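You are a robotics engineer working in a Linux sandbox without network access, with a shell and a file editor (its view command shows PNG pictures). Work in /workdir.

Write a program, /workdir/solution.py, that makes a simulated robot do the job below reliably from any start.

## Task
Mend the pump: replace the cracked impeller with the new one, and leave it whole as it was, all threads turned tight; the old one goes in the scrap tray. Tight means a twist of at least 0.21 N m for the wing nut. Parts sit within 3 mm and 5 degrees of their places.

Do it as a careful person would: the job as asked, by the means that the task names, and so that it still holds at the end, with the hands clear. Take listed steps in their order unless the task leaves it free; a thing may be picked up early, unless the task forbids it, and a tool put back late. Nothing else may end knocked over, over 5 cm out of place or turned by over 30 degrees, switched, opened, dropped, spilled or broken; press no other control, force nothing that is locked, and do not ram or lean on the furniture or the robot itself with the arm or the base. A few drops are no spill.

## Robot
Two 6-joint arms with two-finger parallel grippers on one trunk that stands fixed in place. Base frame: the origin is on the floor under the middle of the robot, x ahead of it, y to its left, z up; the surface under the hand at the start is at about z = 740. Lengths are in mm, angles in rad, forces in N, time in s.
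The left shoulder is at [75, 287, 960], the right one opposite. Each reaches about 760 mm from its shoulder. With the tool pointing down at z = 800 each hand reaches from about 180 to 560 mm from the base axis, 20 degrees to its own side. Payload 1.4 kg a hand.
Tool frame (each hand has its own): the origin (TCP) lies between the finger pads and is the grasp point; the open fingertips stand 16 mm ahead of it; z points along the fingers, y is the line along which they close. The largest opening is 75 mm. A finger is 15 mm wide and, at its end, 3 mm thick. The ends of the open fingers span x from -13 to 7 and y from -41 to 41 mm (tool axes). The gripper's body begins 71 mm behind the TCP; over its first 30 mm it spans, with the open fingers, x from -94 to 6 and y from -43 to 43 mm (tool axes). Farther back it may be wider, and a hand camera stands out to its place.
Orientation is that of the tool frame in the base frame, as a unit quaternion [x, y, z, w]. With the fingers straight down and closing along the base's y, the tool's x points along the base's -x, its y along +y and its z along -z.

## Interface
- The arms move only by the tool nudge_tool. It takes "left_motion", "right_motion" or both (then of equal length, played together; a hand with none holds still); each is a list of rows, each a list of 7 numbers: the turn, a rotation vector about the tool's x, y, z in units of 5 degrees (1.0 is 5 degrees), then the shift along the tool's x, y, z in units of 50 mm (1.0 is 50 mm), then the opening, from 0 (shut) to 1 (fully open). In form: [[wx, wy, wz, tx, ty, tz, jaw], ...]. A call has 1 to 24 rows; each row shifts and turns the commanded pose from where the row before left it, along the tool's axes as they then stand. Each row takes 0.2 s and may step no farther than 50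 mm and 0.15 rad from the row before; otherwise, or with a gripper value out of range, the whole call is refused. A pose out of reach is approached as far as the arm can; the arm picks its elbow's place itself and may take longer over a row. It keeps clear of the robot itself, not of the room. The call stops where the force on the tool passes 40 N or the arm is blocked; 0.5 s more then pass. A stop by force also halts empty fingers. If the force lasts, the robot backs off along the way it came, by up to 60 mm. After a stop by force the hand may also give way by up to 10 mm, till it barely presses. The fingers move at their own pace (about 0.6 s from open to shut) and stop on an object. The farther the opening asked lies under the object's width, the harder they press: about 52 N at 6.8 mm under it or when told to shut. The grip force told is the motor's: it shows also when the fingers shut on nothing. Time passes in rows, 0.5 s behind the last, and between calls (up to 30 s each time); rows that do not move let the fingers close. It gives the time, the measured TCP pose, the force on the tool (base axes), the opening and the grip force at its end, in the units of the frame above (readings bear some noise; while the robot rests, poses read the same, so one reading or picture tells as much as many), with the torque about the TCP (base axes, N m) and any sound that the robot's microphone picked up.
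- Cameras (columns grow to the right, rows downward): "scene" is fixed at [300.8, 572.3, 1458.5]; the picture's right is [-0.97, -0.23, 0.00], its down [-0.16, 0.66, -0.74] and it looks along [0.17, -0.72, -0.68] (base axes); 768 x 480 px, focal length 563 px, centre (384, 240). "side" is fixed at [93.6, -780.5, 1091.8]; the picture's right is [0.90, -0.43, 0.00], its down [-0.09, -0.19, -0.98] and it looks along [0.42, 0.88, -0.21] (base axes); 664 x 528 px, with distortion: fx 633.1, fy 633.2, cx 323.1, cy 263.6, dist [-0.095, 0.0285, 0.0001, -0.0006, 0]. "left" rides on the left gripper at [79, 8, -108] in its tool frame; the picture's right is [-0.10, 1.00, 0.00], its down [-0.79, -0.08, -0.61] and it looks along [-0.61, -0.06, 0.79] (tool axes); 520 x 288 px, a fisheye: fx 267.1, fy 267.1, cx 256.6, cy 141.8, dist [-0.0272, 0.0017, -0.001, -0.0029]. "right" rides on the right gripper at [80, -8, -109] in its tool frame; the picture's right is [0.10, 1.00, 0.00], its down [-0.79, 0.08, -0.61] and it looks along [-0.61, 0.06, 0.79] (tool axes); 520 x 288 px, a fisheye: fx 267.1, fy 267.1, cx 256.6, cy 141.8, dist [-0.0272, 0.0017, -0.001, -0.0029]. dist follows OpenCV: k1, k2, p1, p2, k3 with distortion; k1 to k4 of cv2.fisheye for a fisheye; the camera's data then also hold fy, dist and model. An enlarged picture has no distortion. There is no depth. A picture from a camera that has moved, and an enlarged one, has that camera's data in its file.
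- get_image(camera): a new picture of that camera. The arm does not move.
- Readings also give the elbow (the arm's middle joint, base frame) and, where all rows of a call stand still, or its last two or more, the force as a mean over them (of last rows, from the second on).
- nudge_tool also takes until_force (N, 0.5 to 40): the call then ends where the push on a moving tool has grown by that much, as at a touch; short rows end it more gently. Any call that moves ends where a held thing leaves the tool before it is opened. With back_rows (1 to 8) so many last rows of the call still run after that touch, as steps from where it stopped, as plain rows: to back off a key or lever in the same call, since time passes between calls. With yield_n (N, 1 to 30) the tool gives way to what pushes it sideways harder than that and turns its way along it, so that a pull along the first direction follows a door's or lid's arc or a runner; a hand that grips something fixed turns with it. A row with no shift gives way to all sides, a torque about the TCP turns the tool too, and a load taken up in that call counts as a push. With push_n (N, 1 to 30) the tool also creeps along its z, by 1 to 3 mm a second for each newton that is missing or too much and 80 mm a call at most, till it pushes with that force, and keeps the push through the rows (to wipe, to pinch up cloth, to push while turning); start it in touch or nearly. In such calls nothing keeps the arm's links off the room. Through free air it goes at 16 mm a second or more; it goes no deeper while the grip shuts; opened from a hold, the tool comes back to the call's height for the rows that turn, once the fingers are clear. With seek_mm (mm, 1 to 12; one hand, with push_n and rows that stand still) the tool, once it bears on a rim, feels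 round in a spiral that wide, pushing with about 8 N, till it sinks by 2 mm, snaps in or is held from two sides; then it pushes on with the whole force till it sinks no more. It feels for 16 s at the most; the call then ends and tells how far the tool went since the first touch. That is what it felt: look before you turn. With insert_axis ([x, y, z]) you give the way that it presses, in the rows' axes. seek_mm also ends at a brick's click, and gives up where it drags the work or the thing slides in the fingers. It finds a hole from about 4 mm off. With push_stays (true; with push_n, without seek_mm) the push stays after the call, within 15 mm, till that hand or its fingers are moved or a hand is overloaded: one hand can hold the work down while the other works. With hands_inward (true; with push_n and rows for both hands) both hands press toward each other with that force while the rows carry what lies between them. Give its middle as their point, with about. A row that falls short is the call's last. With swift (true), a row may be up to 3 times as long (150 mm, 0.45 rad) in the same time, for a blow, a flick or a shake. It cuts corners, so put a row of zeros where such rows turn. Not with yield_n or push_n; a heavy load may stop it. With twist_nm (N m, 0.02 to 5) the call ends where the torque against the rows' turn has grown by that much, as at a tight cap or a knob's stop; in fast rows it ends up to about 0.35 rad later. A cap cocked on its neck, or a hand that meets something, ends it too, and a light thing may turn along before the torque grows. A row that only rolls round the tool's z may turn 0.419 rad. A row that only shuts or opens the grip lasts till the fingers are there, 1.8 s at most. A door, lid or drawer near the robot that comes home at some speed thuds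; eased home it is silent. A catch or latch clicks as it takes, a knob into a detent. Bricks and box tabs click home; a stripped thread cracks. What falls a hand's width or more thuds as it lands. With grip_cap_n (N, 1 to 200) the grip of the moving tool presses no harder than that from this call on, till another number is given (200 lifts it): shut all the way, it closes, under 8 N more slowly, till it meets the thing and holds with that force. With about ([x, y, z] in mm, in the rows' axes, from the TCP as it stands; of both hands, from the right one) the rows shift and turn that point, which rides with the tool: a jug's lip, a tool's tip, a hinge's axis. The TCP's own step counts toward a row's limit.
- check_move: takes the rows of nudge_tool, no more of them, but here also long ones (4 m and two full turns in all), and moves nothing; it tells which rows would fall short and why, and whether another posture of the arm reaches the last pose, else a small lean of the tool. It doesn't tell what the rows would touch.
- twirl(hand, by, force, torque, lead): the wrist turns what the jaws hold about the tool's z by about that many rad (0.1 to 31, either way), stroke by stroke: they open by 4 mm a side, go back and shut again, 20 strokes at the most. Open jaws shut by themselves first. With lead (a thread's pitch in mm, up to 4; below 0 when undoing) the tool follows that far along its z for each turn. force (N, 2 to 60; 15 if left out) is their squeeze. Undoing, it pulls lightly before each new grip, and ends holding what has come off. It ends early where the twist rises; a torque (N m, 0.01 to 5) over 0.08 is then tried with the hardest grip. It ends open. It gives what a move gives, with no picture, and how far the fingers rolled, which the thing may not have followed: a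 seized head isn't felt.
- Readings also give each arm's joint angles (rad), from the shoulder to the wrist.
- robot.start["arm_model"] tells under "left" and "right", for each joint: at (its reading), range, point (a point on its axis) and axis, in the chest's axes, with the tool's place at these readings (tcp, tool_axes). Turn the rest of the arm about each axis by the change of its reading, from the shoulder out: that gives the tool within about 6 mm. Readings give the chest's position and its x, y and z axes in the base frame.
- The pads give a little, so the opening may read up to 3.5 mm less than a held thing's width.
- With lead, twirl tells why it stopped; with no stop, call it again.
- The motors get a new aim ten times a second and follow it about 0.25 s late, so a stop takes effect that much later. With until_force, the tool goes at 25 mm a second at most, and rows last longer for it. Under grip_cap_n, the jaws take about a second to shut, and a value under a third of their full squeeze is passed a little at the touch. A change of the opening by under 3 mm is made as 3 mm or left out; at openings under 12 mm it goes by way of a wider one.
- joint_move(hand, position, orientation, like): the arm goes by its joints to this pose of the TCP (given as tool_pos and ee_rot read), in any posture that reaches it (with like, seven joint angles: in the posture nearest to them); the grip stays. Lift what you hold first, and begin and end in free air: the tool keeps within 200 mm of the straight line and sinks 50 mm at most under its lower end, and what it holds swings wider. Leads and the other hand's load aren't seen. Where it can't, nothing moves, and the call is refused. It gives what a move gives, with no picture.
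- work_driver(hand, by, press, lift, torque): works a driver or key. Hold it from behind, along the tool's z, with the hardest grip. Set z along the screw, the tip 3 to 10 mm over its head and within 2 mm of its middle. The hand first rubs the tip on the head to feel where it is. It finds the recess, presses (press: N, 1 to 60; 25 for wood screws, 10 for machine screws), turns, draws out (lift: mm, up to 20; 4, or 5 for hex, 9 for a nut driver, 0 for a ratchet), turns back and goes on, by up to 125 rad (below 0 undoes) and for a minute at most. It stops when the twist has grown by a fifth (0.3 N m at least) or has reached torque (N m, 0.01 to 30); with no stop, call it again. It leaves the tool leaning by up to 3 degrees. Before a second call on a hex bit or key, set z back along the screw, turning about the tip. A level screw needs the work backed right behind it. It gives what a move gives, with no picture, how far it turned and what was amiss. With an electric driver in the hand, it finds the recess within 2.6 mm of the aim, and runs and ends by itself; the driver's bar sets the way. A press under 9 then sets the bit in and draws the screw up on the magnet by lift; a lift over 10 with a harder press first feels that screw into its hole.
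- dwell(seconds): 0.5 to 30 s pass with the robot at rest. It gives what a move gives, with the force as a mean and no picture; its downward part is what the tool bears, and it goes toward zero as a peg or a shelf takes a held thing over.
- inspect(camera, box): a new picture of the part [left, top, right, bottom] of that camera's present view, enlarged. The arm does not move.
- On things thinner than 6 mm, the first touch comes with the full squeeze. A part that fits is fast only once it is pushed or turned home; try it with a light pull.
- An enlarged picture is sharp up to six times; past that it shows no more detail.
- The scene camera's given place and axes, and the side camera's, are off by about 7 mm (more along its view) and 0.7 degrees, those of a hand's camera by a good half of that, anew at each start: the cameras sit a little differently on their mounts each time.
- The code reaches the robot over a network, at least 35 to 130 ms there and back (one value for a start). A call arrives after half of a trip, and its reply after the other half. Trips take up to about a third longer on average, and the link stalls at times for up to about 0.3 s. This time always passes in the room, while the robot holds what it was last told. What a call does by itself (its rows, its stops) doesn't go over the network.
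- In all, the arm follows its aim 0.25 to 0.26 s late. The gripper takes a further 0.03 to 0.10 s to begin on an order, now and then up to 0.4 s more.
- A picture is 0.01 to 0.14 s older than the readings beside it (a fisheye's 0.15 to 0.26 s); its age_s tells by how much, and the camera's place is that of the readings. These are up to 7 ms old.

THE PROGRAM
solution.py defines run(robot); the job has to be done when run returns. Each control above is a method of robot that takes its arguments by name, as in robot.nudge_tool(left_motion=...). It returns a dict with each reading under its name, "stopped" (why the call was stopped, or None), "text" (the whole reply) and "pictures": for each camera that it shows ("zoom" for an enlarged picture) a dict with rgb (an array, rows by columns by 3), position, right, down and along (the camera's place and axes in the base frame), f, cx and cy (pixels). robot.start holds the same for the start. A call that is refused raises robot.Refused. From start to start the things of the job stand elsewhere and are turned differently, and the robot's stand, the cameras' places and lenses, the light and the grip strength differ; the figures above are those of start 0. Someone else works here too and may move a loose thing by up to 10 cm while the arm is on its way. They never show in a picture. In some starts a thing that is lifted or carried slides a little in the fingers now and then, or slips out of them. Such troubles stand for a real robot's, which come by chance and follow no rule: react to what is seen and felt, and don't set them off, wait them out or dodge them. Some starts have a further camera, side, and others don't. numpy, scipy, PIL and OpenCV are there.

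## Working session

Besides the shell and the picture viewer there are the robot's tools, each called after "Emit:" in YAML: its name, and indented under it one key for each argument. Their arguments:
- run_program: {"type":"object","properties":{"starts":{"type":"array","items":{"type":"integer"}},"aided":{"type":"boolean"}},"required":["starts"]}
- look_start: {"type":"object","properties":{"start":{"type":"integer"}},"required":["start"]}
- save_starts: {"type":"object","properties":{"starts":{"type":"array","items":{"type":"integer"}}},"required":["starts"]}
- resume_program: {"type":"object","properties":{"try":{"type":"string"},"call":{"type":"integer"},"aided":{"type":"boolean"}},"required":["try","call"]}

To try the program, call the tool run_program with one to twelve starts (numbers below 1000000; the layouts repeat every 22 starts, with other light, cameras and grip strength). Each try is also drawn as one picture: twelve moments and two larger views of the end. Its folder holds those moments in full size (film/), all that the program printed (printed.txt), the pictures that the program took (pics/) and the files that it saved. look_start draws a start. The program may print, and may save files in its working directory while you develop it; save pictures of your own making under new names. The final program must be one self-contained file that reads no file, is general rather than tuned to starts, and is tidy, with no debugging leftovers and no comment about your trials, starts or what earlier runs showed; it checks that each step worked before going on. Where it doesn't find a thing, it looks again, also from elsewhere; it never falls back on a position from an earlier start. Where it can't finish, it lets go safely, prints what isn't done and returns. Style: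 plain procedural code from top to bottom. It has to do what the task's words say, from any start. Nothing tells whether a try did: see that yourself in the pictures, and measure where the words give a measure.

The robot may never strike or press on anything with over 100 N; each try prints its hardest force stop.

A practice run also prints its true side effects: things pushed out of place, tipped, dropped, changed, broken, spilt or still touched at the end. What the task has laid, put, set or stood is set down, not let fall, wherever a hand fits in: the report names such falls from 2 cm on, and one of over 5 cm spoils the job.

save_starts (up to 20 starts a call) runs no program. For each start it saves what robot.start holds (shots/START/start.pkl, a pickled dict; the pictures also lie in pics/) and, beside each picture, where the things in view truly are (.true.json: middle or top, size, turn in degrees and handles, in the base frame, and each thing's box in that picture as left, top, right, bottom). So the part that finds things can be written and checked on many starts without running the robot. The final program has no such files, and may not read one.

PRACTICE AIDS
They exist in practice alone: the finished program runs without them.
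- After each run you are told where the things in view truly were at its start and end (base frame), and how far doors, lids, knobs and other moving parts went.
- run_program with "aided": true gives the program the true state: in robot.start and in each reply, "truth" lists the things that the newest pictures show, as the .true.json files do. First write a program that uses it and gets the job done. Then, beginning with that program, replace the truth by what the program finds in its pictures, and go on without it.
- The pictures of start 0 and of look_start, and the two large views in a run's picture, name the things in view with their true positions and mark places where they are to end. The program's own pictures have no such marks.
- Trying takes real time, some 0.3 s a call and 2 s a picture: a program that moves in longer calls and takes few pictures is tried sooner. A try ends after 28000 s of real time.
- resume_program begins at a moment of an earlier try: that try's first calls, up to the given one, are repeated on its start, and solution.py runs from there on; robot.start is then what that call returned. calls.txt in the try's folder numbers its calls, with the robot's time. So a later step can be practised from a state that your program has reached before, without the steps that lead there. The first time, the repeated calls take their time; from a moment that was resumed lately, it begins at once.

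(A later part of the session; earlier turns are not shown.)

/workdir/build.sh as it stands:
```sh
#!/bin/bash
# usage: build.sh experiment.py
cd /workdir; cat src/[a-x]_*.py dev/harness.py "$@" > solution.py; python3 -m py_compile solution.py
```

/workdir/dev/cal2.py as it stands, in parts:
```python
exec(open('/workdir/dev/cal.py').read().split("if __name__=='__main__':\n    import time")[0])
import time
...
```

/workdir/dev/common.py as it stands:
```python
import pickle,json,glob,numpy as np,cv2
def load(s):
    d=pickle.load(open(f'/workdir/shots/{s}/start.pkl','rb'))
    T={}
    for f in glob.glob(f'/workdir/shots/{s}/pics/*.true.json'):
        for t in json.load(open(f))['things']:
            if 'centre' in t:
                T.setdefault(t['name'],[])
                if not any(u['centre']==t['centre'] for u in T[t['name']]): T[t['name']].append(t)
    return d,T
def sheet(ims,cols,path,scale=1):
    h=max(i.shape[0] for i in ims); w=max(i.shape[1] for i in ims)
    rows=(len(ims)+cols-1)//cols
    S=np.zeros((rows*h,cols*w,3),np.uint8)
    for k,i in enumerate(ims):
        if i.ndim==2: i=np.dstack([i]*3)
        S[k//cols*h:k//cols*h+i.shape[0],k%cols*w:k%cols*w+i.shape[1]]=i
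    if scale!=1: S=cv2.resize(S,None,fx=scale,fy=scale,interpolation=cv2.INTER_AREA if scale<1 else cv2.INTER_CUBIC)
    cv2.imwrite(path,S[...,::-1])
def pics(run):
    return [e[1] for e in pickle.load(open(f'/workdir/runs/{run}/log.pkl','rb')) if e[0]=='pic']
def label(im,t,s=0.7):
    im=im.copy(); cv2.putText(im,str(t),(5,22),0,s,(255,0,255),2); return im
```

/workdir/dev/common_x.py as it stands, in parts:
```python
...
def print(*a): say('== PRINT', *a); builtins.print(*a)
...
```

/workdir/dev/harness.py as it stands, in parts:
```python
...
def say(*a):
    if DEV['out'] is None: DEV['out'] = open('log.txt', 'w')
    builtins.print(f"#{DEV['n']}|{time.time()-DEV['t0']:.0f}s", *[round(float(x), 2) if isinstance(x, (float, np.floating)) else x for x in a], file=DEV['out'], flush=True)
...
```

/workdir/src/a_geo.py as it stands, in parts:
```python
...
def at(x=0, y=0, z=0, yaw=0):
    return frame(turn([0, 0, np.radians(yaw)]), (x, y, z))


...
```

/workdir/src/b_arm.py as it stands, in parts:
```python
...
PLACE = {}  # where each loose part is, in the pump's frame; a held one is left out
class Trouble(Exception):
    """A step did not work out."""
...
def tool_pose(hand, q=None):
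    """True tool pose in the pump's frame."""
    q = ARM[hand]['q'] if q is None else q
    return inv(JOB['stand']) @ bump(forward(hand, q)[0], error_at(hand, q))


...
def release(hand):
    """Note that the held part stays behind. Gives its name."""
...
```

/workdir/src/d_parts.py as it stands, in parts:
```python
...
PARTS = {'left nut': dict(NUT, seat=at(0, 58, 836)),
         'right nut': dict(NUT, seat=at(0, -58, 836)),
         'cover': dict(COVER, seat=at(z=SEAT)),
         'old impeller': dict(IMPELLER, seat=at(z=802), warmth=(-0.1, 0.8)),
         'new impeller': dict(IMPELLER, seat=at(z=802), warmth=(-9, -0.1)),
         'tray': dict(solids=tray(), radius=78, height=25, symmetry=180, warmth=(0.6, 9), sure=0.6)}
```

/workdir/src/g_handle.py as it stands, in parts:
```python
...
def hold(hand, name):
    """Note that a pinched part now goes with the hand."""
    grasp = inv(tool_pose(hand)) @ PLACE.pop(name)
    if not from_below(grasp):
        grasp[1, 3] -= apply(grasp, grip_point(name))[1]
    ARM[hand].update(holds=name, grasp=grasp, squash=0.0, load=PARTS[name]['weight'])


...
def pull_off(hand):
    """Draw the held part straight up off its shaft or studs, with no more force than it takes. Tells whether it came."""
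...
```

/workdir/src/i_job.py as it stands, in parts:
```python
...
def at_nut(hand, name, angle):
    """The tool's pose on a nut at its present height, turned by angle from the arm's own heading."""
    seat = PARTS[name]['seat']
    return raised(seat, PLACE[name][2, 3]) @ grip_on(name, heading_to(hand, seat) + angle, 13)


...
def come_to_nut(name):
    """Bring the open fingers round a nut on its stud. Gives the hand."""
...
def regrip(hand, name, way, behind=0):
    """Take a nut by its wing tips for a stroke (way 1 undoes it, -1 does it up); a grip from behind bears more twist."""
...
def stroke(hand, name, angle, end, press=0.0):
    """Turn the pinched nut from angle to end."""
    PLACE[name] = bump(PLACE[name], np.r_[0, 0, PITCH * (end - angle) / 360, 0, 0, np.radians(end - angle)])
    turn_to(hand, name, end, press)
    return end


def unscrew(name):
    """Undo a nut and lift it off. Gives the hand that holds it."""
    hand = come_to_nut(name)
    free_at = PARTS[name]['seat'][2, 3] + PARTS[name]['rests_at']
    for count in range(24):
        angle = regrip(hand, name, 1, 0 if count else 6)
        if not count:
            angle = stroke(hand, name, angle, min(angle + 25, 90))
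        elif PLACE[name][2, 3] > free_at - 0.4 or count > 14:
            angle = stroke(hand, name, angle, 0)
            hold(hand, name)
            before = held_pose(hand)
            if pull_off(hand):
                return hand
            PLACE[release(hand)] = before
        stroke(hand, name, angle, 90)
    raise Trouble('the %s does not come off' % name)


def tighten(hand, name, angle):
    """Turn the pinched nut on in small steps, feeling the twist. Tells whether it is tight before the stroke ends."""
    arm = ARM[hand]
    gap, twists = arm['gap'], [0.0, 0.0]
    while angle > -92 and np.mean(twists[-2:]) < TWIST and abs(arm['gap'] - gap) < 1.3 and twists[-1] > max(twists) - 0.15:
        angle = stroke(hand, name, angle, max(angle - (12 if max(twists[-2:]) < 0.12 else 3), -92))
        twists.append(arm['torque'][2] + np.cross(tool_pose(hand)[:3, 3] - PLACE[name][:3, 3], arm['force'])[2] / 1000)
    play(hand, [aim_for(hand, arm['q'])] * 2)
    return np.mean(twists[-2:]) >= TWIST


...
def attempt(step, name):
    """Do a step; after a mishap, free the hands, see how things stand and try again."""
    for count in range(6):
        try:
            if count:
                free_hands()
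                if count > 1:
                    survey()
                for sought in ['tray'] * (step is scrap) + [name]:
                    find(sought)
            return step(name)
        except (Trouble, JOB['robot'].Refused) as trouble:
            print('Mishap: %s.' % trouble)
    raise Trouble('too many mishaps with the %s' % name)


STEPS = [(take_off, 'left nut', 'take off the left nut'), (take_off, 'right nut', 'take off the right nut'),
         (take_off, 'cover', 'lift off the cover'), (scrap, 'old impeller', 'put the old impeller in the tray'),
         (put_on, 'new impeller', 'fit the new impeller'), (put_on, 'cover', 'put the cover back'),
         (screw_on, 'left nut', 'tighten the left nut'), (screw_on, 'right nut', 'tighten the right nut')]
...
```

```bash
cd /workdir && cp -r src bak/src_062 && cat src/[a-x]_*.py > solution.py && awk 'length>128' solution.py | wc -l && python3 -m pyflakes solution.py 2>/dev/null; cat runs/060_start366/printed.txt; awk -F'[ :]+' '{print}' runs/060_start366/calls.txt | sed -n 1,5p | cut -c1-200; python3 dev/strip.py 060_start366 350 420 v/x.png zoom; cat dev/strip.py
```

```text
0
Mishap: the right nut is not on its stud.
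Mishap: the fingers did not close on the right nut.
Mishap: the fingers did not close on the right nut.
Mishap: the fingers did not close on the right nut.
1 2.2 s nudge_tool
2 4.1 s nudge_tool
3 4.2 s inspect
4 6.0 s nudge_tool
5 6.0 s inspect
060_start366 299 299
import glob, cv2, numpy as np, sys
def strip(run, t0, t1, out, cols=8, only=None):
    calls=[l.split() for l in open(f'/workdir/runs/{run}/calls.txt')]
    shots=[(int(c[0]),float(c[1])) for c in calls if c[3] in ('get_image','inspect')]
    fs=sorted([f for f in glob.glob(f'/workdir/runs/{run}/pics/*.png') if not f.split('/')[-1].startswith('000')], key=lambda f:int(f.split('/')[-1].split('_')[0]))
    print(run,len(shots),len(fs))
    tiles=[]
    for (n,t),f in zip(shots,fs[-len(shots):]):
        if t0<=t<=t1 and (only is None or only in f):
            im=cv2.imread(f)
            if 'zoom' not in f: im=im[:,116:404]
            im=cv2.resize(im,(200,200),interpolation=cv2.INTER_AREA); cv2.putText(im,f'{n} {t:.0f}s',(3,14),0,0.5,(0,255,255),1); tiles.append(im)
    while len(tiles)%cols: tiles.append(np.zeros((200,200,3),np.uint8))
    cv2.imwrite(out,np.vstack([np.hstack(tiles[i:i+cols]) for i in range(0,len(tiles),cols)]))
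strip(sys.argv[1],float(sys.argv[2]),float(sys.argv[3]),sys.argv[4],only=sys.argv[5] if len(sys.argv)>5 else None)
```

View /workdir/v/x.png

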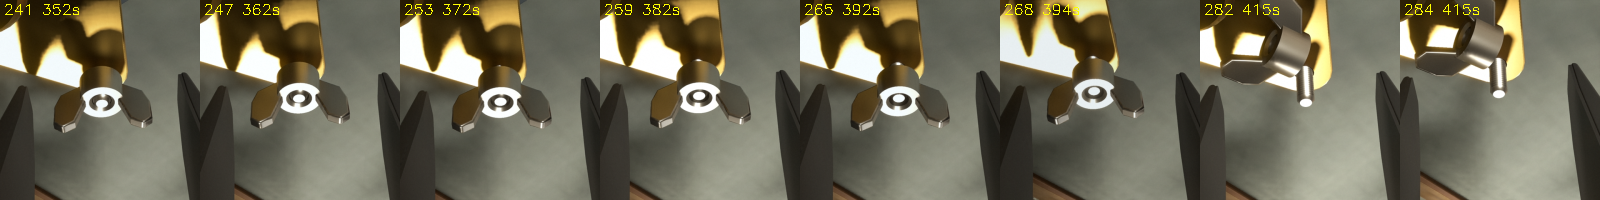

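```bash
cd /workdir && sed -n 258,290p runs/060_start366/calls.txt; ls runs/060_start366 runs/060_start366/film; grep -n "pull\|slip" runs/061_start366/printed.txt | head
```

```text
258 381.6 s get_image
259 381.7 s inspect
260 383.6 s nudge_tool
261 387.1 s nudge_tool
262 388.1 s nudge_tool
263 391.5 s nudge_tool
264 391.6 s get_image
265 391.6 s inspect
266 393.7 s nudge_tool
267 393.8 s get_image
268 393.9 s inspect
269 395.9 s nudge_tool
270 397.1 s nudge_tool
271 398.7 s nudge_tool
272 400.1 s nudge_tool
273 402.3 s nudge_tool
274 403.7 s nudge_tool
275 405.1 s nudge_tool
276 406.4 s nudge_tool
277 407.8 s nudge_tool
278 410.0 s nudge_tool
279 410.9 s nudge_tool
280 414.5 s nudge_tool
281 414.6 s get_image
282 414.7 s inspect
283 415.3 s get_image
284 415.4 s inspect
285 419.5 s nudge_tool
286 420.3 s nudge_tool
287 422.1 s nudge_tool
288 426.3 s nudge_tool
289 427.4 s nudge_tool
290 427.5 s get_image
runs/060_start366:
calls.txt
film
film.png
pics
printed.txt
solution.py

runs/060_start366/film:
00_0s.png
01_50s.png
02_96s.png
03_141s.png
04_229s.png
05_354s.png
06_550s.png
07_753s.png
08_939s.png
09_1098s.png
10_1352s.png
11_1594s.png
```

```bash
cd /workdir && cat > solution.py <<'EOF'
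def run(robot):
    s = robot.start
    print(s['text'])
    for h in ('left', 'right'):
        if s[h + '_finger_gap'] < 60:
            r = robot.inspect(camera=h, box=[190, 50, 330, 190])
            print(r.get('truth'))
            robot.get_image(camera='scene')
EOF
cat dev/harness.py | head -80; cat dev/p5.py; cat dev/x_short.py; cat dev/p0.py
```

```text
# ======== dev harness
import pickle, os, sys, time, builtins
np.set_printoptions(precision=2, suppress=True, linewidth=220)
DEV = dict(n=0, log=[], out=None, truth={}, t0=time.time())
def say(*a):
    if DEV['out'] is None: DEV['out'] = open('log.txt', 'w')
    builtins.print(f"#{DEV['n']}|{time.time()-DEV['t0']:.0f}s", *[round(float(x), 2) if isinstance(x, (float, np.floating)) else x for x in a], file=DEV['out'], flush=True)
def deg(x): return np.r_[x[:3], np.degrees(x[3:])]
def desc(T):
    return f"{T[:3,3].round(1)} yaw {yaw_of(T):.1f} tilt {min(tilt_of(T),180-tilt_of(T)):.1f}"
def take_truth(r):
    for t in r.get('truth') or []:
        if 'centre' in t or 'name' in t:
            key = t['name']
            DEV['truth'].setdefault(key, [])
    if r.get('truth'):
        DEV['last'] = r['truth']
class Spy:
    def __init__(self, robot):
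        self.robot = robot; self.start = robot.start; self.Refused = robot.Refused; take_truth(robot.start)
    def __getattr__(self, name):
        def call(**k):
            r = getattr(self.robot, name)(**k); DEV['n'] += 1; DEV['reply'] = r; take_truth(r)
            if name not in ('get_image', 'inspect', 'check_move'):
                hs = [h for h in HANDS if h + '_motion' in k] or [k.get('hand', 'right')]; h = hs[0]
                extra = [l for l in r['text'].split('\n') if l and not l.startswith(('time:', 'left_', 'right_', 'chest', 'left joints', 'right joints', 'stops so far'))]
                if DEV.get('verbose') or extra:
                    say('  ', name, h, len(k.get(h + '_motion', [])), {a: b for a, b in k.items() if 'motion' not in a} or '', 't', r['time'], r[h + '_tool_pos'], 'F', r[h + '_contact_force'], 'T', r[h + '_wrist_torque'], 'gap', r[h + '_finger_gap'], r[h + '_grip_force'], [e[:150] for e in extra] or '')
            return r
        return call
def keep(picture, tag=''):
    os.makedirs('k', exist_ok=True)
    p = {a: b for a, b in picture.items() if a != 'maps' and not isinstance(a, tuple)}
    p['rgb'] = cv2.imencode('.png', p['rgb'])[1]
    p.update(tag=tag, truth=DEV.get('last'), mount=ARM[p['of']]['mount'] if p.get('of') in ARM else None, place=dict(PLACE), stand=JOB['stand'], holds=ARM[p['of']]['holds'] if p.get('of') in ARM else None, grasp=ARM[p['of']].get('grasp') if p.get('of') in ARM else None)
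    pickle.dump(p, open(f"k/{DEV['n']:04d}_{tag}.pkl", 'wb')); return picture
def checkpoint(name):
    st = dict(ARM=ARM, JOB={a: b for a, b in JOB.items() if a != 'robot'}, PLACE=PLACE, n=DEV['n'], start={a: b for a, b in JOB['robot'].start.items()})
    pickle.dump(st, open(f'cp_{name}.pkl', 'wb')); say('checkpoint', name)
def restore(robot, path):
    st = pickle.load(open('/workdir/runs/' + path, 'rb'))
    ARM.update(st['ARM']); JOB.update(st['JOB']); PLACE.update(st['PLACE']); DEV['n'] = st['n']
    for h in HANDS: ARM[h].setdefault('load', 0.0); ARM[h].setdefault('trim', np.zeros(6))
    spy = Spy(robot); spy.start = st['start']; JOB['robot'] = spy; return spy
def truths(*names):
    return [(t['name'], t.get('centre'), {a: b for a, b in t.items() if a not in ('name', 'centre', 'box', 'box_px')}) for t in DEV.get('last', []) if any(n in t['name'] for n in names)]
def state(hand, tag=''):
    a = ARM[hand]; say(tag, desc(tool_pose(hand)), 'F', a['force'], 'T', a['torque'], 'gap', a['gap'], a['grip'])
spied('draw_out', lambda r, h: state(h, '== drawn out ' + h))
def run(robot):
    cps = ['054_start5/cp_d497.pkl', '054_start21/cp_d337.pkl', '054_start1/cp_d424.pkl', '054_start14/cp_d630.pkl']
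    def far(p):
        st = pickle.load(open('/workdir/runs/' + p, 'rb'))
        return sum(abs(st['ARM'][h]['q'] - np.array(robot.start[h + '_joint angles'])[JOINTS]).sum() for h in HANDS)
    robot = restore(robot, min(cps, key=far))
    try:
        first = [1]
        def step(name):
            if first and first.pop(): raise Trouble('staged slip')
            take_off(name)
        attempt(step, 'cover')
        say('== recovered', desc(PLACE['cover']), true_of('cover', PLACE['cover']))
    except Exception:
        import traceback; say(traceback.format_exc())
    finally: flush_snaps()
class Abort(Exception): pass
_fh = free_hands
def free_hands():
    DEV['mishaps'] = DEV.get('mishaps', 0) + 1
    if DEV['mishaps'] == 8: raise Abort()
    _fh()
_find = find
def find(name):
    try: _find(name)
    except Trouble as e:
        if 'nowhere' in str(e): say('== PRINT', e); raise Abort()
        raise
_run = run
def run(robot):
    try: _run(robot)
    except Abort: say('== aborted')
spied('rim_way', lambda r, n: say('== rim', r and r[0], r and desc(r[1]), r and desc(PLACE[n] @ r[1])))
spied('withdraw', lambda r, h: state(h, '== withdrawn ' + h))
spied('close_in', lambda r, h, g: say('close in', h, deg(offset(g, tool_pose(h))).round(1), ARM[h]['force']))
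spied('hand_over', lambda r, h: say('== handed over', r, desc(held_pose(r))))
```

Emit:
resume_program:
  try: "060_start366"
  call: 276
  aided: true

```text
start 366: the program ran to its end; ended at 407 s after 2 calls; force stops 0; side effects: seapump nut2 is still touched; picture: runs/062_start366/film.png
truly, at the start (base frame, mm): new impeller middle [491.0, 291.0, 774.0], turned -116.0 degrees; pump cover middle [505.0, 100.0, 843.0], turned -90.0 degrees; wing nut middle [505.0, 158.0, 846.0], turned -90.0 degrees; wing nut middle [505.0, 42.0, 846.0], turned -90.0 degrees; scrap tray top [575.0, -130.0, 756.0], turned -90.0 degrees; pump body middle [505.0, 100.0, 801.0], turned -90.0 degrees; pump work board middle [505.0, 100.0, 750.0], turned -90.0 degrees; scrap tray middle [575.0, -130.0, 764.0], turned -90.0 degrees
truly, at the end (base frame, mm): new impeller middle [491.0, 291.0, 774.0], turned -116.0 degrees; pump cover middle [505.0, 100.0, 843.0], turned -90.0 degrees; wing nut middle [389.0, 173.0, 762.0], turned 68.0 degrees; wing nut middle [505.0, 42.0, 852.0], turned -121.0 degrees; scrap tray top [575.0, -130.0, 756.0], turned -90.0 degrees; pump body middle [505.0, 100.0, 801.0], turned -90.0 degrees; pump work board middle [505.0, 100.0, 750.0], turned -90.0 degrees; scrap tray middle [575.0, -130.0, 764.0], turned -90.0 degrees; pump leaflet middle [839.0, 18.0, 873.0], turned -82.0 degrees; lamp work board middle [500.0, 100.0, 516.0], turned -90.0 degrees
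time: 406.4
left_tool_pos: [505.1, 37.3, 861.0]
left_ee_rot: [0.291, 0.948, -0.07, 0.111]
left_contact_force: [-6.3, 3.2, -11.3]
left_wrist_torque: [-0.04, -0.14, 0.03]
left_finger_gap: 30.5
left_grip_force: 51.6
left_joint angles: [0.511, 1.049, 0.0, 0.71, 1.136, 1.482, -0.075]
left_elbow: [276.9, 178.0, 1090.9]
right_tool_pos: [276.7, -344.3, 990.4]
right_ee_rot: [-0.009, 1.0, -0.016, -0.003]
right_contact_force: [0.6, -0.1, -0.2]
right_wrist_torque: [-0.02, -0.02, 0.03]
right_finger_gap: 74.8
right_grip_force: 0.0
right_joint angles: [-0.145, -0.03, 0.0, 1.815, 1.356, 1.602, -0.164]
right_elbow: [72.1, -301.9, 1224.2]
left joints allow a turn about the tool's z of: [1.92, -2.094]
chest position: [0.2, -0.1, 960.1]
chest axes: [[1.0, 0.0, -0.0002], [0.0, 1.0, 0.0], [0.0002, 0.0, 1.0]]
[{'name': 'new impeller', 'centre': [491.0, 291.0, 774.0], 'size': [57.0, 50.0, 44.0], 'yaw': -116.0, 'tilt': 0, 'foot_top_z': [752.0, 796.0]}, {'name': 'pump cover', 'centre': [505.0, 100.0, 843.0], 'size': [136.0, 76.0, 23.0], 'yaw': -90.0, 'tilt': 0, 'foot_top_z': [832.0, 855.0]}, {'name': 'wing nut', 'centre': [389.0, 173.0, 762.0], 'size': [32.0, 15.0, 21.0], 'yaw': 68.0, 'tilt': 0, 'foot_top_z': [752.0, 773.0]}, {'name': 'wing nut', 'centre': [505.0, 42.0, 852.0], 'size': [32.0, 15.0, 21.0], 'yaw': -121.0, 'tilt': 0, 'foot_top_z': [842.0, 863.0]}, {'name': 'scrap tray', 'top': [575.0, -130.0, 756.0], 'size': [112.0, 92.0], 'yaw': -90.0}, {'name': 'pump body', 'centre': [505.0, 100.0, 801.0], 'size': [170.0, 134.0, 98.0], 'yaw': -90.0, 'tilt': 0, 'foot_top_z': [752.0, 850.0]}, {'name': 'pump work board', 'centre': [505.0, 100.0, 750.0], 'size': [800.0, 350.0, 20.0], 'yaw': -90.0, 'tilt': 0, 'foot_top_z': [740.0, 760.0]}, {'name': 'scrap tray', 'centre': [575.0, -130.0, 764.0], 'size':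 [120.0, 100.0, 25.0], 'yaw': -90.0, 'tilt': 0, 'foot_top_z': [752.0, 777.0]}, {'name': 'pump leaflet', 'centre': [839.0, 18.0, 873.0], 'size': [420.0, 193.0, 265.0], 'yaw': -82.0, 'tilt': 0, 'foot_top_z': [740.0, 1005.0]}, {'name': 'lamp work board', 'centre': [500.0, 100.0, 516.0], 'size': [800.0, 350.0, 22.0], 'yaw': -90.0, 'tilt': 0, 'foot_top_z': [505.0, 527.0]}]
```

Emit:
resume_program:
  try: "060_start366"
  call: 278
  aided: true

```text
start 366: the program ran to its end; ended at 410 s after 2 calls; force stops 0; side effects: seapump nut2 is still touched; picture: runs/063_start366/film.png
truly, at the start (base frame, mm): new impeller middle [491.0, 291.0, 774.0], turned -116.0 degrees; pump cover middle [505.0, 100.0, 843.0], turned -90.0 degrees; wing nut middle [505.0, 158.0, 846.0], turned -90.0 degrees; wing nut middle [505.0, 42.0, 846.0], turned -90.0 degrees; scrap tray top [575.0, -130.0, 756.0], turned -90.0 degrees; pump body middle [505.0, 100.0, 801.0], turned -90.0 degrees; pump work board middle [505.0, 100.0, 750.0], turned -90.0 degrees; scrap tray middle [575.0, -130.0, 764.0], turned -90.0 degrees
truly, at the end (base frame, mm): new impeller middle [491.0, 291.0, 774.0], turned -116.0 degrees; pump cover middle [505.0, 100.0, 843.0], turned -90.0 degrees; wing nut middle [389.0, 173.0, 762.0], turned 68.0 degrees; wing nut middle [502.0, 45.0, 867.0], turned -31.0 degrees; scrap tray top [575.0, -130.0, 756.0], turned -90.0 degrees; pump body middle [505.0, 100.0, 801.0], turned -90.0 degrees; pump work board middle [505.0, 100.0, 750.0], turned -90.0 degrees; scrap tray middle [575.0, -130.0, 764.0], turned -90.0 degrees; pump leaflet middle [839.0, 18.0, 873.0], turned -82.0 degrees; lamp work board middle [500.0, 100.0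, 516.0], turned -90.0 degrees
time: 410.0
left_tool_pos: [502.7, 36.5, 873.4]
left_ee_rot: [-0.474, 0.877, 0.014, 0.077]
left_contact_force: [-3.0, 1.5, -0.5]
left_wrist_torque: [-0.04, -0.04, 0.01]
left_finger_gap: 30.5
left_grip_force: 51.5
left_joint angles: [0.499, 1.093, 0.0, 0.574, 1.415, 1.717, 1.487]
left_elbow: [282.9, 178.0, 1081.9]
right_tool_pos: [276.7, -344.3, 990.4]
right_ee_rot: [-0.009, 1.0, -0.016, -0.003]
right_contact_force: [0.6, -0.1, -0.2]
right_wrist_torque: [-0.02, -0.02, 0.03]
right_finger_gap: 74.8
right_grip_force: 0.0
right_joint angles: [-0.145, -0.03, 0.0, 1.815, 1.356, 1.602, -0.164]
right_elbow: [72.1, -301.9, 1224.2]
left joints allow a turn about the tool's z of: [0.175, -0.524]
chest position: [0.0, -0.1, 960.1]
chest axes: [[1.0, 0.0, 0.0], [0.0, 1.0, 0.0], [0.0, 0.0, 1.0]]
[{'name': 'new impeller', 'centre': [491.0, 291.0, 774.0], 'size': [57.0, 50.0, 44.0], 'yaw': -116.0, 'tilt': 0, 'foot_top_z': [752.0, 796.0]}, {'name': 'pump cover', 'centre': [505.0, 100.0, 843.0], 'size': [136.0, 76.0, 23.0], 'yaw': -90.0, 'tilt': 0, 'foot_top_z': [832.0, 855.0]}, {'name': 'wing nut', 'centre': [389.0, 173.0, 762.0], 'size': [32.0, 15.0, 21.0], 'yaw': 68.0, 'tilt': 0, 'foot_top_z': [752.0, 773.0]}, {'name': 'wing nut', 'centre': [502.0, 45.0, 867.0], 'size': [32.0, 15.0, 21.0], 'yaw': -31.0, 'tilt': 1, 'foot_top_z': [856.0, 877.0]}, {'name': 'scrap tray', 'top': [575.0, -130.0, 756.0], 'size': [112.0, 92.0], 'yaw': -90.0}, {'name': 'pump body', 'centre': [505.0, 100.0, 801.0], 'size': [170.0, 134.0, 98.0], 'yaw': -90.0, 'tilt': 0, 'foot_top_z': [752.0, 850.0]}, {'name': 'pump work board', 'centre': [505.0, 100.0, 750.0], 'size': [800.0, 350.0, 20.0], 'yaw': -90.0, 'tilt': 0, 'foot_top_z': [740.0, 760.0]}, {'name': 'scrap tray', 'centre': [575.0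, -130.0, 764.0], 'size': [120.0, 100.0, 25.0], 'yaw': -90.0, 'tilt': 0, 'foot_top_z': [752.0, 777.0]}, {'name': 'pump leaflet', 'centre': [839.0, 18.0, 873.0], 'size': [420.0, 193.0, 265.0], 'yaw': -82.0, 'tilt': 0, 'foot_top_z': [740.0, 1005.0]}, {'name': 'lamp work board', 'centre': [500.0, 100.0, 516.0], 'size': [800.0, 350.0, 22.0], 'yaw': -90.0, 'tilt': 0, 'foot_top_z': [505.0, 527.0]}]
```

Emit:
resume_program:
  try: "060_start366"
  call: 279
  aided: true

```text
start 366: the program ran to its end; ended at 411 s after 2 calls; force stops 0; side effects: none; picture: runs/064_start366/film.png
truly, at the start (base frame, mm): new impeller middle [491.0, 291.0, 774.0], turned -116.0 degrees; pump cover middle [505.0, 100.0, 843.0], turned -90.0 degrees; wing nut middle [505.0, 158.0, 846.0], turned -90.0 degrees; wing nut middle [505.0, 42.0, 846.0], turned -90.0 degrees; scrap tray top [575.0, -130.0, 756.0], turned -90.0 degrees; pump body middle [505.0, 100.0, 801.0], turned -90.0 degrees; pump work board middle [505.0, 100.0, 750.0], turned -90.0 degrees; scrap tray middle [575.0, -130.0, 764.0], turned -90.0 degrees
truly, at the end (base frame, mm): new impeller middle [491.0, 291.0, 774.0], turned -116.0 degrees; pump cover middle [505.0, 100.0, 843.0], turned -90.0 degrees; wing nut middle [389.0, 173.0, 762.0], turned 68.0 degrees; wing nut middle [507.0, 65.0, 843.0], turned 22.0 degrees; scrap tray top [575.0, -130.0, 756.0], turned -90.0 degrees; pump body middle [505.0, 100.0, 801.0], turned -90.0 degrees; pump work board middle [505.0, 100.0, 750.0], turned -90.0 degrees; scrap tray middle [575.0, -130.0, 764.0], turned -90.0 degrees; pump leaflet middle [839.0, 18.0, 873.0], turned -82.0 degrees; lamp work board middle [500.0, 100.0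, 516.0], turned -90.0 degrees
time: 410.9
left_tool_pos: [501.9, 36.9, 871.8]
left_ee_rot: [-0.474, 0.877, 0.017, 0.076]
left_contact_force: [2.4, -1.6, 0.8]
left_mean force: [2.44, -1.56, 0.46]
left_wrist_torque: [0.0, 0.0, 0.0]
left_finger_gap: 52.5
left_grip_force: 0.1
left_joint angles: [0.499, 1.091, 0.0, 0.581, 1.412, 1.717, 1.487]
left_elbow: [283.0, 178.0, 1082.1]
right_tool_pos: [276.5, -344.3, 990.1]
right_ee_rot: [-0.01, 1.0, -0.016, -0.003]
right_contact_force: [-0.4, -0.5, 0.8]
right_mean force: [0.12, 0.11, 0.18]
right_wrist_torque: [0.03, 0.02, 0.01]
right_finger_gap: 74.8
right_grip_force: 0.1
right_joint angles: [-0.145, -0.03, 0.0, 1.815, 1.356, 1.602, -0.164]
right_elbow: [72.0, -302.0, 1224.2]
left joints allow a turn about the tool's z of: [0.175, -0.524]
chest position: [0.0, -0.1, 960.1]
chest axes: [[1.0, 0.0, 0.0], [0.0, 1.0, 0.0], [0.0, 0.0, 1.0]]
[{'name': 'new impeller', 'centre': [491.0, 291.0, 774.0], 'size': [57.0, 50.0, 44.0], 'yaw': -116.0, 'tilt': 0, 'foot_top_z': [752.0, 796.0]}, {'name': 'pump cover', 'centre': [505.0, 100.0, 843.0], 'size': [136.0, 76.0, 23.0], 'yaw': -90.0, 'tilt': 0, 'foot_top_z': [832.0, 855.0]}, {'name': 'wing nut', 'centre': [389.0, 173.0, 762.0], 'size': [32.0, 15.0, 21.0], 'yaw': 68.0, 'tilt': 0, 'foot_top_z': [752.0, 773.0]}, {'name': 'wing nut', 'centre': [507.0, 65.0, 843.0], 'size': [32.0, 15.0, 21.0], 'yaw': 22.0, 'tilt': 90, 'foot_top_z': [831.0, 855.0]}, {'name': 'scrap tray', 'top': [575.0, -130.0, 756.0], 'size': [112.0, 92.0], 'yaw': -90.0}, {'name': 'pump body', 'centre': [505.0, 100.0, 801.0], 'size': [170.0, 134.0, 98.0], 'yaw': -90.0, 'tilt': 0, 'foot_top_z': [752.0, 850.0]}, {'name': 'pump work board', 'centre': [505.0, 100.0, 750.0], 'size': [800.0, 350.0, 20.0], 'yaw': -90.0, 'tilt': 0, 'foot_top_z':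 [740.0, 760.0]}, {'name': 'scrap tray', 'centre': [575.0, -130.0, 764.0], 'size': [120.0, 100.0, 25.0], 'yaw': -90.0, 'tilt': 0, 'foot_top_z': [752.0, 777.0]}, {'name': 'pump leaflet', 'centre': [839.0, 18.0, 873.0], 'size': [420.0, 193.0, 265.0], 'yaw': -82.0, 'tilt': 0, 'foot_top_z': [740.0, 1005.0]}, {'name': 'lamp work board', 'centre': [500.0, 100.0, 516.0], 'size': [800.0, 350.0, 22.0], 'yaw': -90.0, 'tilt': 0, 'foot_top_z': [505.0, 527.0]}]
```

```bash
cd /workdir && cat dev/sub.py && cat > dev/ed25.py <<'EOF'
import sys; sys.path.insert(0, '/workdir/dev')
p = '/workdir/src/i_job.py'
s = open(p).read()
old = s[s.index('def unscrew(name):'):s.index('def tighten(')]
new = '''def rise_of(hand, name):
    """How far a pinched nut has gone up with the fingers because its thread has run out, or 0."""
    rise = tool_pose(hand)[2, 3] - at_nut(hand, name, 0)[2, 3]
    return rise if rise > 5 else 0


def lift_off(hand, name):
    """Try to lift a pinched nut off its stud. Tells whether it came."""
    before = PLACE[name]
    PLACE[name] = at(z=rise_of(hand, name)) @ before
    hold(hand, name)
    came = pull_off(hand)
    if not came:
        PLACE[release(hand)] = before
    return came


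def unscrew(name):
    """Undo a nut and lift it off. Gives the hand that holds it."""
    hand = come_to_nut(name)
    free_at = PARTS[name]['seat'][2, 3] + PARTS[name]['rests_at']
    for count in range(24):
        angle = regrip(hand, name, 1, 0 if count else 6)
        if not count:
            angle = stroke(hand, name, angle, min(angle + 25, 90))
        elif PLACE[name][2, 3] > free_at - 0.4 or count > 14:
            angle = stroke(hand, name, angle, 0)
            if lift_off(hand, name):
                return hand
        stroke(hand, name, angle, 90)
        if rise_of(hand, name) and lift_off(hand, name):
            return hand
    raise Trouble('the %s does not come off' % name)


'''
s = s.replace(old, new)
assert s.count('for count in range(6):\n        try:') == 1
s = s.replace('for count in range(6):\n        try:', 'for count in range(8):\n        try:')
open(p, 'w').write(s)
EOF
python3 dev/ed25.py && diff bak/src_062/i_job.py src/i_job.py; sed -n 1,200p dev/common_x.py | cut -c1-220
```

```text
def sub(path, a, b):
    path='/workdir/'+path
    s=open(path).read(); assert s.count(a)==1,(path,a,s.count(a)); open(path,'w').write(s.replace(a,b))
def subdef(path, name, text):
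    import re
    path='/workdir/'+path
    s=open(path).read(); m=re.search(r'^def '+name+r'\(.*?(?=^\S|\Z)',s,re.S|re.M); assert m,(path,name)
    tail=s[m.end():]; open(path,'w').write(s[:m.start()]+text.strip('\n')+('\n\n\n' if tail else '\n')+tail if text else s[:m.start()]+tail)
200a201,217
> def rise_of(hand, name):
>     """How far a pinched nut has gone up with the fingers because its thread has run out, or 0."""
>     rise = tool_pose(hand)[2, 3] - at_nut(hand, name, 0)[2, 3]
>     return rise if rise > 5 else 0
> 
> 
> def lift_off(hand, name):
>     """Try to lift a pinched nut off its stud. Tells whether it came."""
>     before = PLACE[name]
>     PLACE[name] = at(z=rise_of(hand, name)) @ before
>     hold(hand, name)
>     came = pull_off(hand)
>     if not came:
>         PLACE[release(hand)] = before
>     return came
> 
> 
211,213c228
<             hold(hand, name)
<             before = held_pose(hand)
<             if pull_off(hand):
---
>             if lift_off(hand, name):
215d229
<             PLACE[release(hand)] = before
216a231,232
>         if rise_of(hand, name) and lift_off(hand, name):
>             return hand
332c348
<     for count in range(6):
---
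>     for count in range(8):
def tr(*n): say([(t[0], t[1], t[2].get('yaw'), t[2].get('tilt'), t[2].get('foot_top_z')) for t in truths(*n)])
def spied(name, after, before=None):
    inner = globals()[name]
    def outer(*a, **k):
        if before: before(*a, **k)
        try: r = inner(*a, **k)
        except Trouble as e:
            if not getattr(e, 'told', 0): e.told = 1; say('!!', name, e); [state(h) for h in HANDS if h in [x for x in a if isinstance(x, str)]]
            raise
        after(r, *a, **k); return r
    globals()[name] = outer
def true_of(name, pose):
    if not DEV.get('last'): return ''
    key = {'ld': 'cracked', 'ew': 'new', 'ov': 'cover', 'ef': 'nut', 'ig': 'nut', 'ra': 'tray'}[name[1:3]]
    for t in DEV['last']:
        if t['name'] == 'pump body' and 'centre' in t: DEV['pump'] = np.array(t['centre']) * [1, 1, 0]
    o = DEV.get('pump', np.zeros(3))
    c = [(np.array(t[1]) - o, t[2].get('yaw'), t[2].get('tilt'), t[2].get('foot_top_z')) for t in truths(key) if t[1]]
    return ('true', min(c, key=lambda x: np.hypot(*(x[0] - pose[:3, 3])[:2]))) if c else ''
def _fit(r, pictures, solids, pose, *a, **k): DEV['fit'] = r
spied('fit', _fit)
spied('snap', lambda r, h, w=None: DEV.setdefault('snaps', []).append((DEV['n'], r)))
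def flush_snaps():
    n = DEV['n']
    for DEV['n'], p in DEV.pop('snaps', []): keep(p, 'z' if p.get('model') != 'fisheye' else 'w')
    DEV['n'] = n
spied('bearings', lambda r, ps, doubt, *a: (say('bearings', r, doubt, DEV['fit'][1], deg(offset(DEV['fit'][0], at(z=SEAT)))), flush_snaps()))
def _match(r, p, s, pose, *a): DEV.setdefault('m', []).append((round(float(r[1]), 2), desc(r[0]), deg(offset(r[0], pose)).round(1)))
def _best(*a, end=''): m = DEV.pop('m', None) or [(0,)]; say(*a, len(m), *max(m, key=lambda x: x[0]), end)
spied('match', _match); spied('spot', lambda r, h, n, *a: _best('spot', n, r, end=true_of(n, PLACE[n])))
spied('examine', lambda r, h: _best('examine', r, ARM[h]['squash'], ARM[h]['gap'], end=true_of(ARM[h]['holds'], held_pose(h))))
spied('recognise', lambda r, p, part, poses, *a: (say('recognise r', part['radius'], poses[0][:2, 3].round(), r[1], desc(r[0])), flush_snaps()))
spied('plausible', lambda r, p, n, pose: say('plausible', n, r, np.median(warmth(p, project(p, apply(inv(p['pose']) @ pose, [b['middle'] for b in PARTS[n]['solids'] if b['filled']]))))))
def _anyhow(r, p, part, point, *a):
    r = sorted(r, key=lambda f: -f[0]); say('anyhow', point.round(), *[(round(float(m), 1), desc(q)) for m, q in r[:1]]); flush_snaps()
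spied('recognise_anyhow', _anyhow)
spied('comb', lambda r, p, n, last: say('== comb', n, n in PLACE and desc(PLACE[n]), n in PLACE and true_of(n, PLACE[n])))
spied('rescue_way', lambda r, n: say('== rescue', n, r and r[0], r and desc(r[1]), r and desc(PLACE[n] @ r[1])))
spied('carry_to', lambda r, h, pose, *a: say('carry err', offset(held_pose(h), pose)[:3].round(1), 'trim', ARM[h]['trim'][:3].round(1)))
spied('bear_to', lambda r, h, poses, press=0: say('bear', press, desc(held_pose(h)), 'F', ARM[h]['force'].round(), ARM[h]['gap']))
spied('miss_of', lambda r, *a: say('miss', r))
spied('pinch', lambda r, h, n: state(h, 'pinch ' + n) if 'nut' not in n or not on_pump(n) else 0)
spied('stroke', lambda r, h, n, y, e, *a: say('stroke', round(y), round(e), 'read', desc(tool_pose(h)), 'Tz', ARM[h]['torque'][2], 'F', ARM[h]['force'].round(), ARM[h]['gap'], ARM[h]['grip']))
spied('let_go', lambda r, h: state(h, 'let go'))
spied('travel', lambda r, h, goal, *a, **k: say('travel', h, desc(tool_pose(h)), 'err', offset(tool_pose(h), goal)[:3].round(1), ARM[h]['gap']))
spied('best_way', lambda r, n, *a: say('way', n, r and r[0], r and desc(r[1])))
spied('parking', lambda r, h, *a: say('parking', a, desc(r)))
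spied('anchor', lambda r, p: say('anchor', desc(JOB['stand'])))
spied('enter', lambda r, h, *a: say('== entered', desc(held_pose(h))))
spied('calibrate', lambda r, h: say('mount', h, deg(offset(ARM[h]['mount'], ARM[h]['told_mount']))))
spied('survey', lambda r: (say('== survey', [(n, desc(PLACE[n]), true_of(n, PLACE[n])) for n in ('tray', 'new impeller') if n in PLACE]), cv2.imwrite(f"bare{DEV['n']}.png", JOB['bare'] * np.uint8(255)), checkpoint(f"s{DE
for _n in ('move', 'play', 'reach_for', 'regrip', 'come_to_nut', 'do_up', 'unscrew', 'park', 'fetch', 'set_down', 'find', 'find_pump', 'look'): spied(_n, lambda *a, **k: 0)
def _done(r, step, name): say('== done', step.__name__, name, 't', DEV['reply'].get('time')); checkpoint(f"{DEV['n']}")
spied('attempt', _done)
spied('free_hands', lambda r: 0, lambda: say('== free hands'))
def print(*a): say('== PRINT', *a); builtins.print(*a)
real_run = run
def run(robot):
    try: real_run(Spy(robot))
    except Exception:
        import traceback; say(traceback.format_exc()); raise
    finally: flush_snaps()
    say('== end', DEV['reply'].get('time'))
```

```bash
cd /workdir && cat > dev/p6.py <<'EOF'
del STEPS[2:]
_lift, _stroke = lift_off, stroke
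def lift_off(hand, name):
    say('== lift_off rise', rise_of(hand, name))
    return bool(rise_of(hand, name)) and _lift(hand, name)
def stroke(hand, name, angle, end, press=0.0):
    r = _stroke(hand, name, angle, end, -4 if PLACE[name][2, 3] > 840.5 else 0)
    say('== rise', PLACE[name][2, 3], tool_pose(hand)[2, 3] - at_nut(hand, name, 0)[2, 3])
    return r
EOF
./build.sh dev/common_x.py dev/p6.py dev/x_short.py && cat dev/lg.sh
```

```text
#!/bin/bash
# lg.sh run [from-regex]
sed -n "/${2:-.}/,\$p" /workdir/runs/$1/log.txt | grep -v 'bearings True 2.5 0.[5-9]' | sed 's/  */ /g; s/|[0-9]*s//; s/\[ /[/g; s/\. / /g; s/\.\]/]/g' | cut -c1-${W:-170}
```

Emit:
run_program:
  starts: [366,3]
  aided: true

```text
start 366: the program ran to its end; ended at 423 s after 287 calls; force stops 0; side effects: none; picture: runs/065_start366/film.png
truly, at the start (base frame, mm): new impeller middle [491.0, 291.0, 774.0], turned -116.0 degrees; pump cover middle [505.0, 100.0, 843.0], turned -90.0 degrees; wing nut middle [505.0, 158.0, 846.0], turned -90.0 degrees; wing nut middle [505.0, 42.0, 846.0], turned -90.0 degrees; scrap tray top [575.0, -130.0, 756.0], turned -90.0 degrees; pump body middle [505.0, 100.0, 801.0], turned -90.0 degrees; pump work board middle [505.0, 100.0, 750.0], turned -90.0 degrees; scrap tray middle [575.0, -130.0, 764.0], turned -90.0 degrees
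truly, at the end (base frame, mm): new impeller middle [491.0, 291.0, 774.0], turned -116.0 degrees; pump cover middle [506.0, 100.0, 843.0], turned -90.0 degrees; wing nut middle [389.0, 171.0, 762.0], turned -115.0 degrees; wing nut middle [387.0, 54.0, 762.0], turned -129.0 degrees; scrap tray top [575.0, -130.0, 756.0], turned -90.0 degrees; pump body middle [505.0, 100.0, 801.0], turned -90.0 degrees; scrap tray middle [575.0, -130.0, 764.0], turned -90.0 degrees; pump work board middle [505.0, 100.0, 750.0], turned -90.0 degrees

start 3: the program ran to its end; ended at 417 s after 275 calls; force stops 0; side effects: none; picture: runs/065_start3/film.png
truly, at the start (base frame, mm): new impeller middle [359.0, 81.0, 774.0], turned 114.0 degrees; pump cover middle [405.0, -100.0, 843.0], turned -90.0 degrees; wing nut middle [405.0, -42.0, 846.0], turned -90.0 degrees; wing nut middle [405.0, -158.0, 846.0], turned -90.0 degrees; scrap tray top [475.0, -330.0, 756.0], turned -90.0 degrees; pump body middle [405.0, -100.0, 801.0], turned -90.0 degrees; scrap tray middle [475.0, -330.0, 764.0], turned -90.0 degrees; pump work board middle [405.0, -100.0, 750.0], turned -90.0 degrees; pump leaflet middle [692.0, -191.0, 873.0], turned -87.0 degrees
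truly, at the end (base frame, mm): new impeller middle [359.0, 81.0, 774.0], turned 114.0 degrees; pump cover middle [405.0, -100.0, 843.0], turned -90.0 degrees; wing nut middle [303.0, -40.0, 762.0], turned -44.0 degrees; wing nut middle [317.0, -205.0, 762.0], turned -69.0 degrees; scrap tray top [475.0, -330.0, 756.0], turned -90.0 degrees; scrap tray middle [475.0, -330.0, 764.0], turned -90.0 degrees; pump body middle [405.0, -100.0, 801.0], turned -90.0 degrees; pump work board middle [405.0, -100.0, 750.0], turned -90.0 degrees
```

```bash
cd /workdir && for r in 065_start366 065_start3; do echo $r; W=170 dev/lg.sh $r | grep -E '== (rise|lift|PRINT|done)|examine|!!' ; done
```

```text
065_start366
#65 == rise 836.79 0.68
#66 == rise 836.93 1.4
#74 == rise 837.14 0.39
#81 == rise 837.68 -0.03
#88 == rise 838.33 3.02
#95 == rise 839.03 1.74
#103 == rise 839.39 1.58
#109 == rise 840.21 1.59
#115 == rise 840.04 3.42
#121 == rise 840.51 1.5
#131 == rise 840.98 2.17
#137 == rise 841.74 1.56
#144 == rise 841.92 2.06
#144 == lift_off rise 0
#145 == rise 842.17 2.57
#151 == rise 842.5 1.26
#151 == lift_off rise 0
#152 == rise 842.75 11.93
#152 == lift_off rise 11.93
#156 examine True 0.0 30.8 1 0.57 [-109.8 77 781.2] yaw -23.0 tilt 1.3 [-3.1 1 -0.5 -0.1 1.1 -0.3] ('true', (array([-106., 75., 790]), -114.0, 2, [779.0, 801.0]))
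#163 == done take_off left nut t None
#177 == rise 836.0 -0.17
#178 == rise 836.11 -0.78
#184 == rise 837.28 -0.2
#190 == rise 837.57 0.27
#196 == rise 837.59 1.57
#206 == rise 838.57 -4.62
#215 == rise 839.05 -1.06
#221 == rise 839.55 -0.2
#227 == rise 840.08 -0.65
#236 == rise 840.58 -6.14
#243 == rise 840.93 2.09
#252 == rise 841.3 -2.04
#258 == rise 841.77 1.48
#270 == rise 842.58 4.99
#270 == lift_off rise 0
#271 == rise 842.83 14.2
#271 == lift_off rise 14.2
#275 examine True 0.0 30.8 1 0.71 [-115.8 -45.5 781.5] yaw -38.1 tilt 1.1 [-3.3 2.1 -4.7 -0.1 1.7 0.2] ('true', (array([-114., -46., 791]), -129.0, 2, [780.0, 802.0]))
#282 == done take_off right nut t None
065_start3
#69 == rise 836.33 -1.2
#70 == rise 836.63 -0.12
#78 == rise 836.76 -0.43
#86 == rise 837.48 1.64
#92 == rise 837.9 0.95
#98 == rise 838.62 0.33
#104 == rise 839.04 0.62
#110 == rise 839.66 0.41
#119 == rise 839.93 0.81
#125 == rise 840.89 1.68
#132 == rise 840.82 1.37
#138 == rise 841.48 1.41
#144 == rise 841.86 2.13
#150 == rise 842.24 8.55
#150 == lift_off rise 8.55
#155 examine True 0.0 30.7 1 0.78 [-108.5 54.1 781.8] yaw 47.6 tilt 0.1 [0.6 0.6 0 0.5 -0.7 -0.8] ('true', (array([-106., 55., 791]), -44.0, 0, [781.0, 802.0]))
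#162 == done take_off left nut t None
#175 == rise 835.67 0.57
#176 == rise 835.93 1.24
#184 == rise 836.56 0.02
#190 == rise 837.35 0.31
#196 == rise 837.87 -0.61
#202 == rise 838.26 0.42
#208 == rise 838.76 -0.16
#217 == rise 839.13 1.14
#223 == rise 839.34 0.56
#229 == rise 839.93 0.53
#235 == rise 840.13 1.17
#243 == rise 840.64 0.62
#249 == rise 840.95 1.01
#258 == rise 841.6 9.01
#258 == lift_off rise 9.01
#263 examine True 0.0 31.0 1 0.74 [-92 -105 782] yaw 21.9 tilt 0.8 [1 0.1 0.2 -0.5 -0.5 0.4] ('true', (array([-89., -103., 792]), -69.0, 1, [781.0, 803.0]))
#270 == done take_off right nut t None
```

```bash
cd /workdir && cp -r src bak/src_066 && cat src/[a-x]_*.py > solution.py && python3 -m py_compile solution.py && awk 'length>128' solution.py | wc -l && grep -nE 'open\(|pickle|truth|imwrite|start [0-9]' solution.py; cp solution.py bak/solution_066.py; (cd dev; timeout 500 python3 mock.py 0 14 3 2>&1 | tail -12); cmp solution.py bak/solution_066.py && echo same
```

```text
0
0 [455. -50.] calls 479 t 856 cpu 11 room 0.14 bad None []
     | [-75. 120. | [-75. 120. | [ -90. -120. | [ -90. -120. | cover right/15.0 | [-105. -240. | [-105. -240. | old impeller right/15.0 | new impeller None None/None | new impeller left/15.0 | ('right',) [-120. 60. | ('right',) [-120. 60. | new impeller right/15.0 | cover right/15.0 | left nut left/15.0 | right nut right/15.0
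14 [505. 100.] calls 474 t 843 cpu 10 room 0.05 bad None []
     | [-105. 75. | [-105. 75. | [-105. -60. | [-105. -60. | cover left/15.0 | [ 0. 300. | [ 0. 300. | old impeller None None/None | old impeller left/15.0 | ('right',) [ -90. -135. | ('right',) [ -90. -135. | old impeller right/25.0 | new impeller left/15.0 | cover left/15.0 | left nut left/15.0 | right nut left/25.0
3 [ 405. -100.] calls 458 t 821 cpu 9 room 0.11 bad None []
     | [-105. 60. | [-105. 60. | [ -45. -135. | [ -45. -135. | cover right/15.0 | [ -75. -240. | [ -75. -240. | old impeller right/15.0 | new impeller right/15.0 | cover right/15.0 | left nut left/15.0 | right nut right/15.0
same
```

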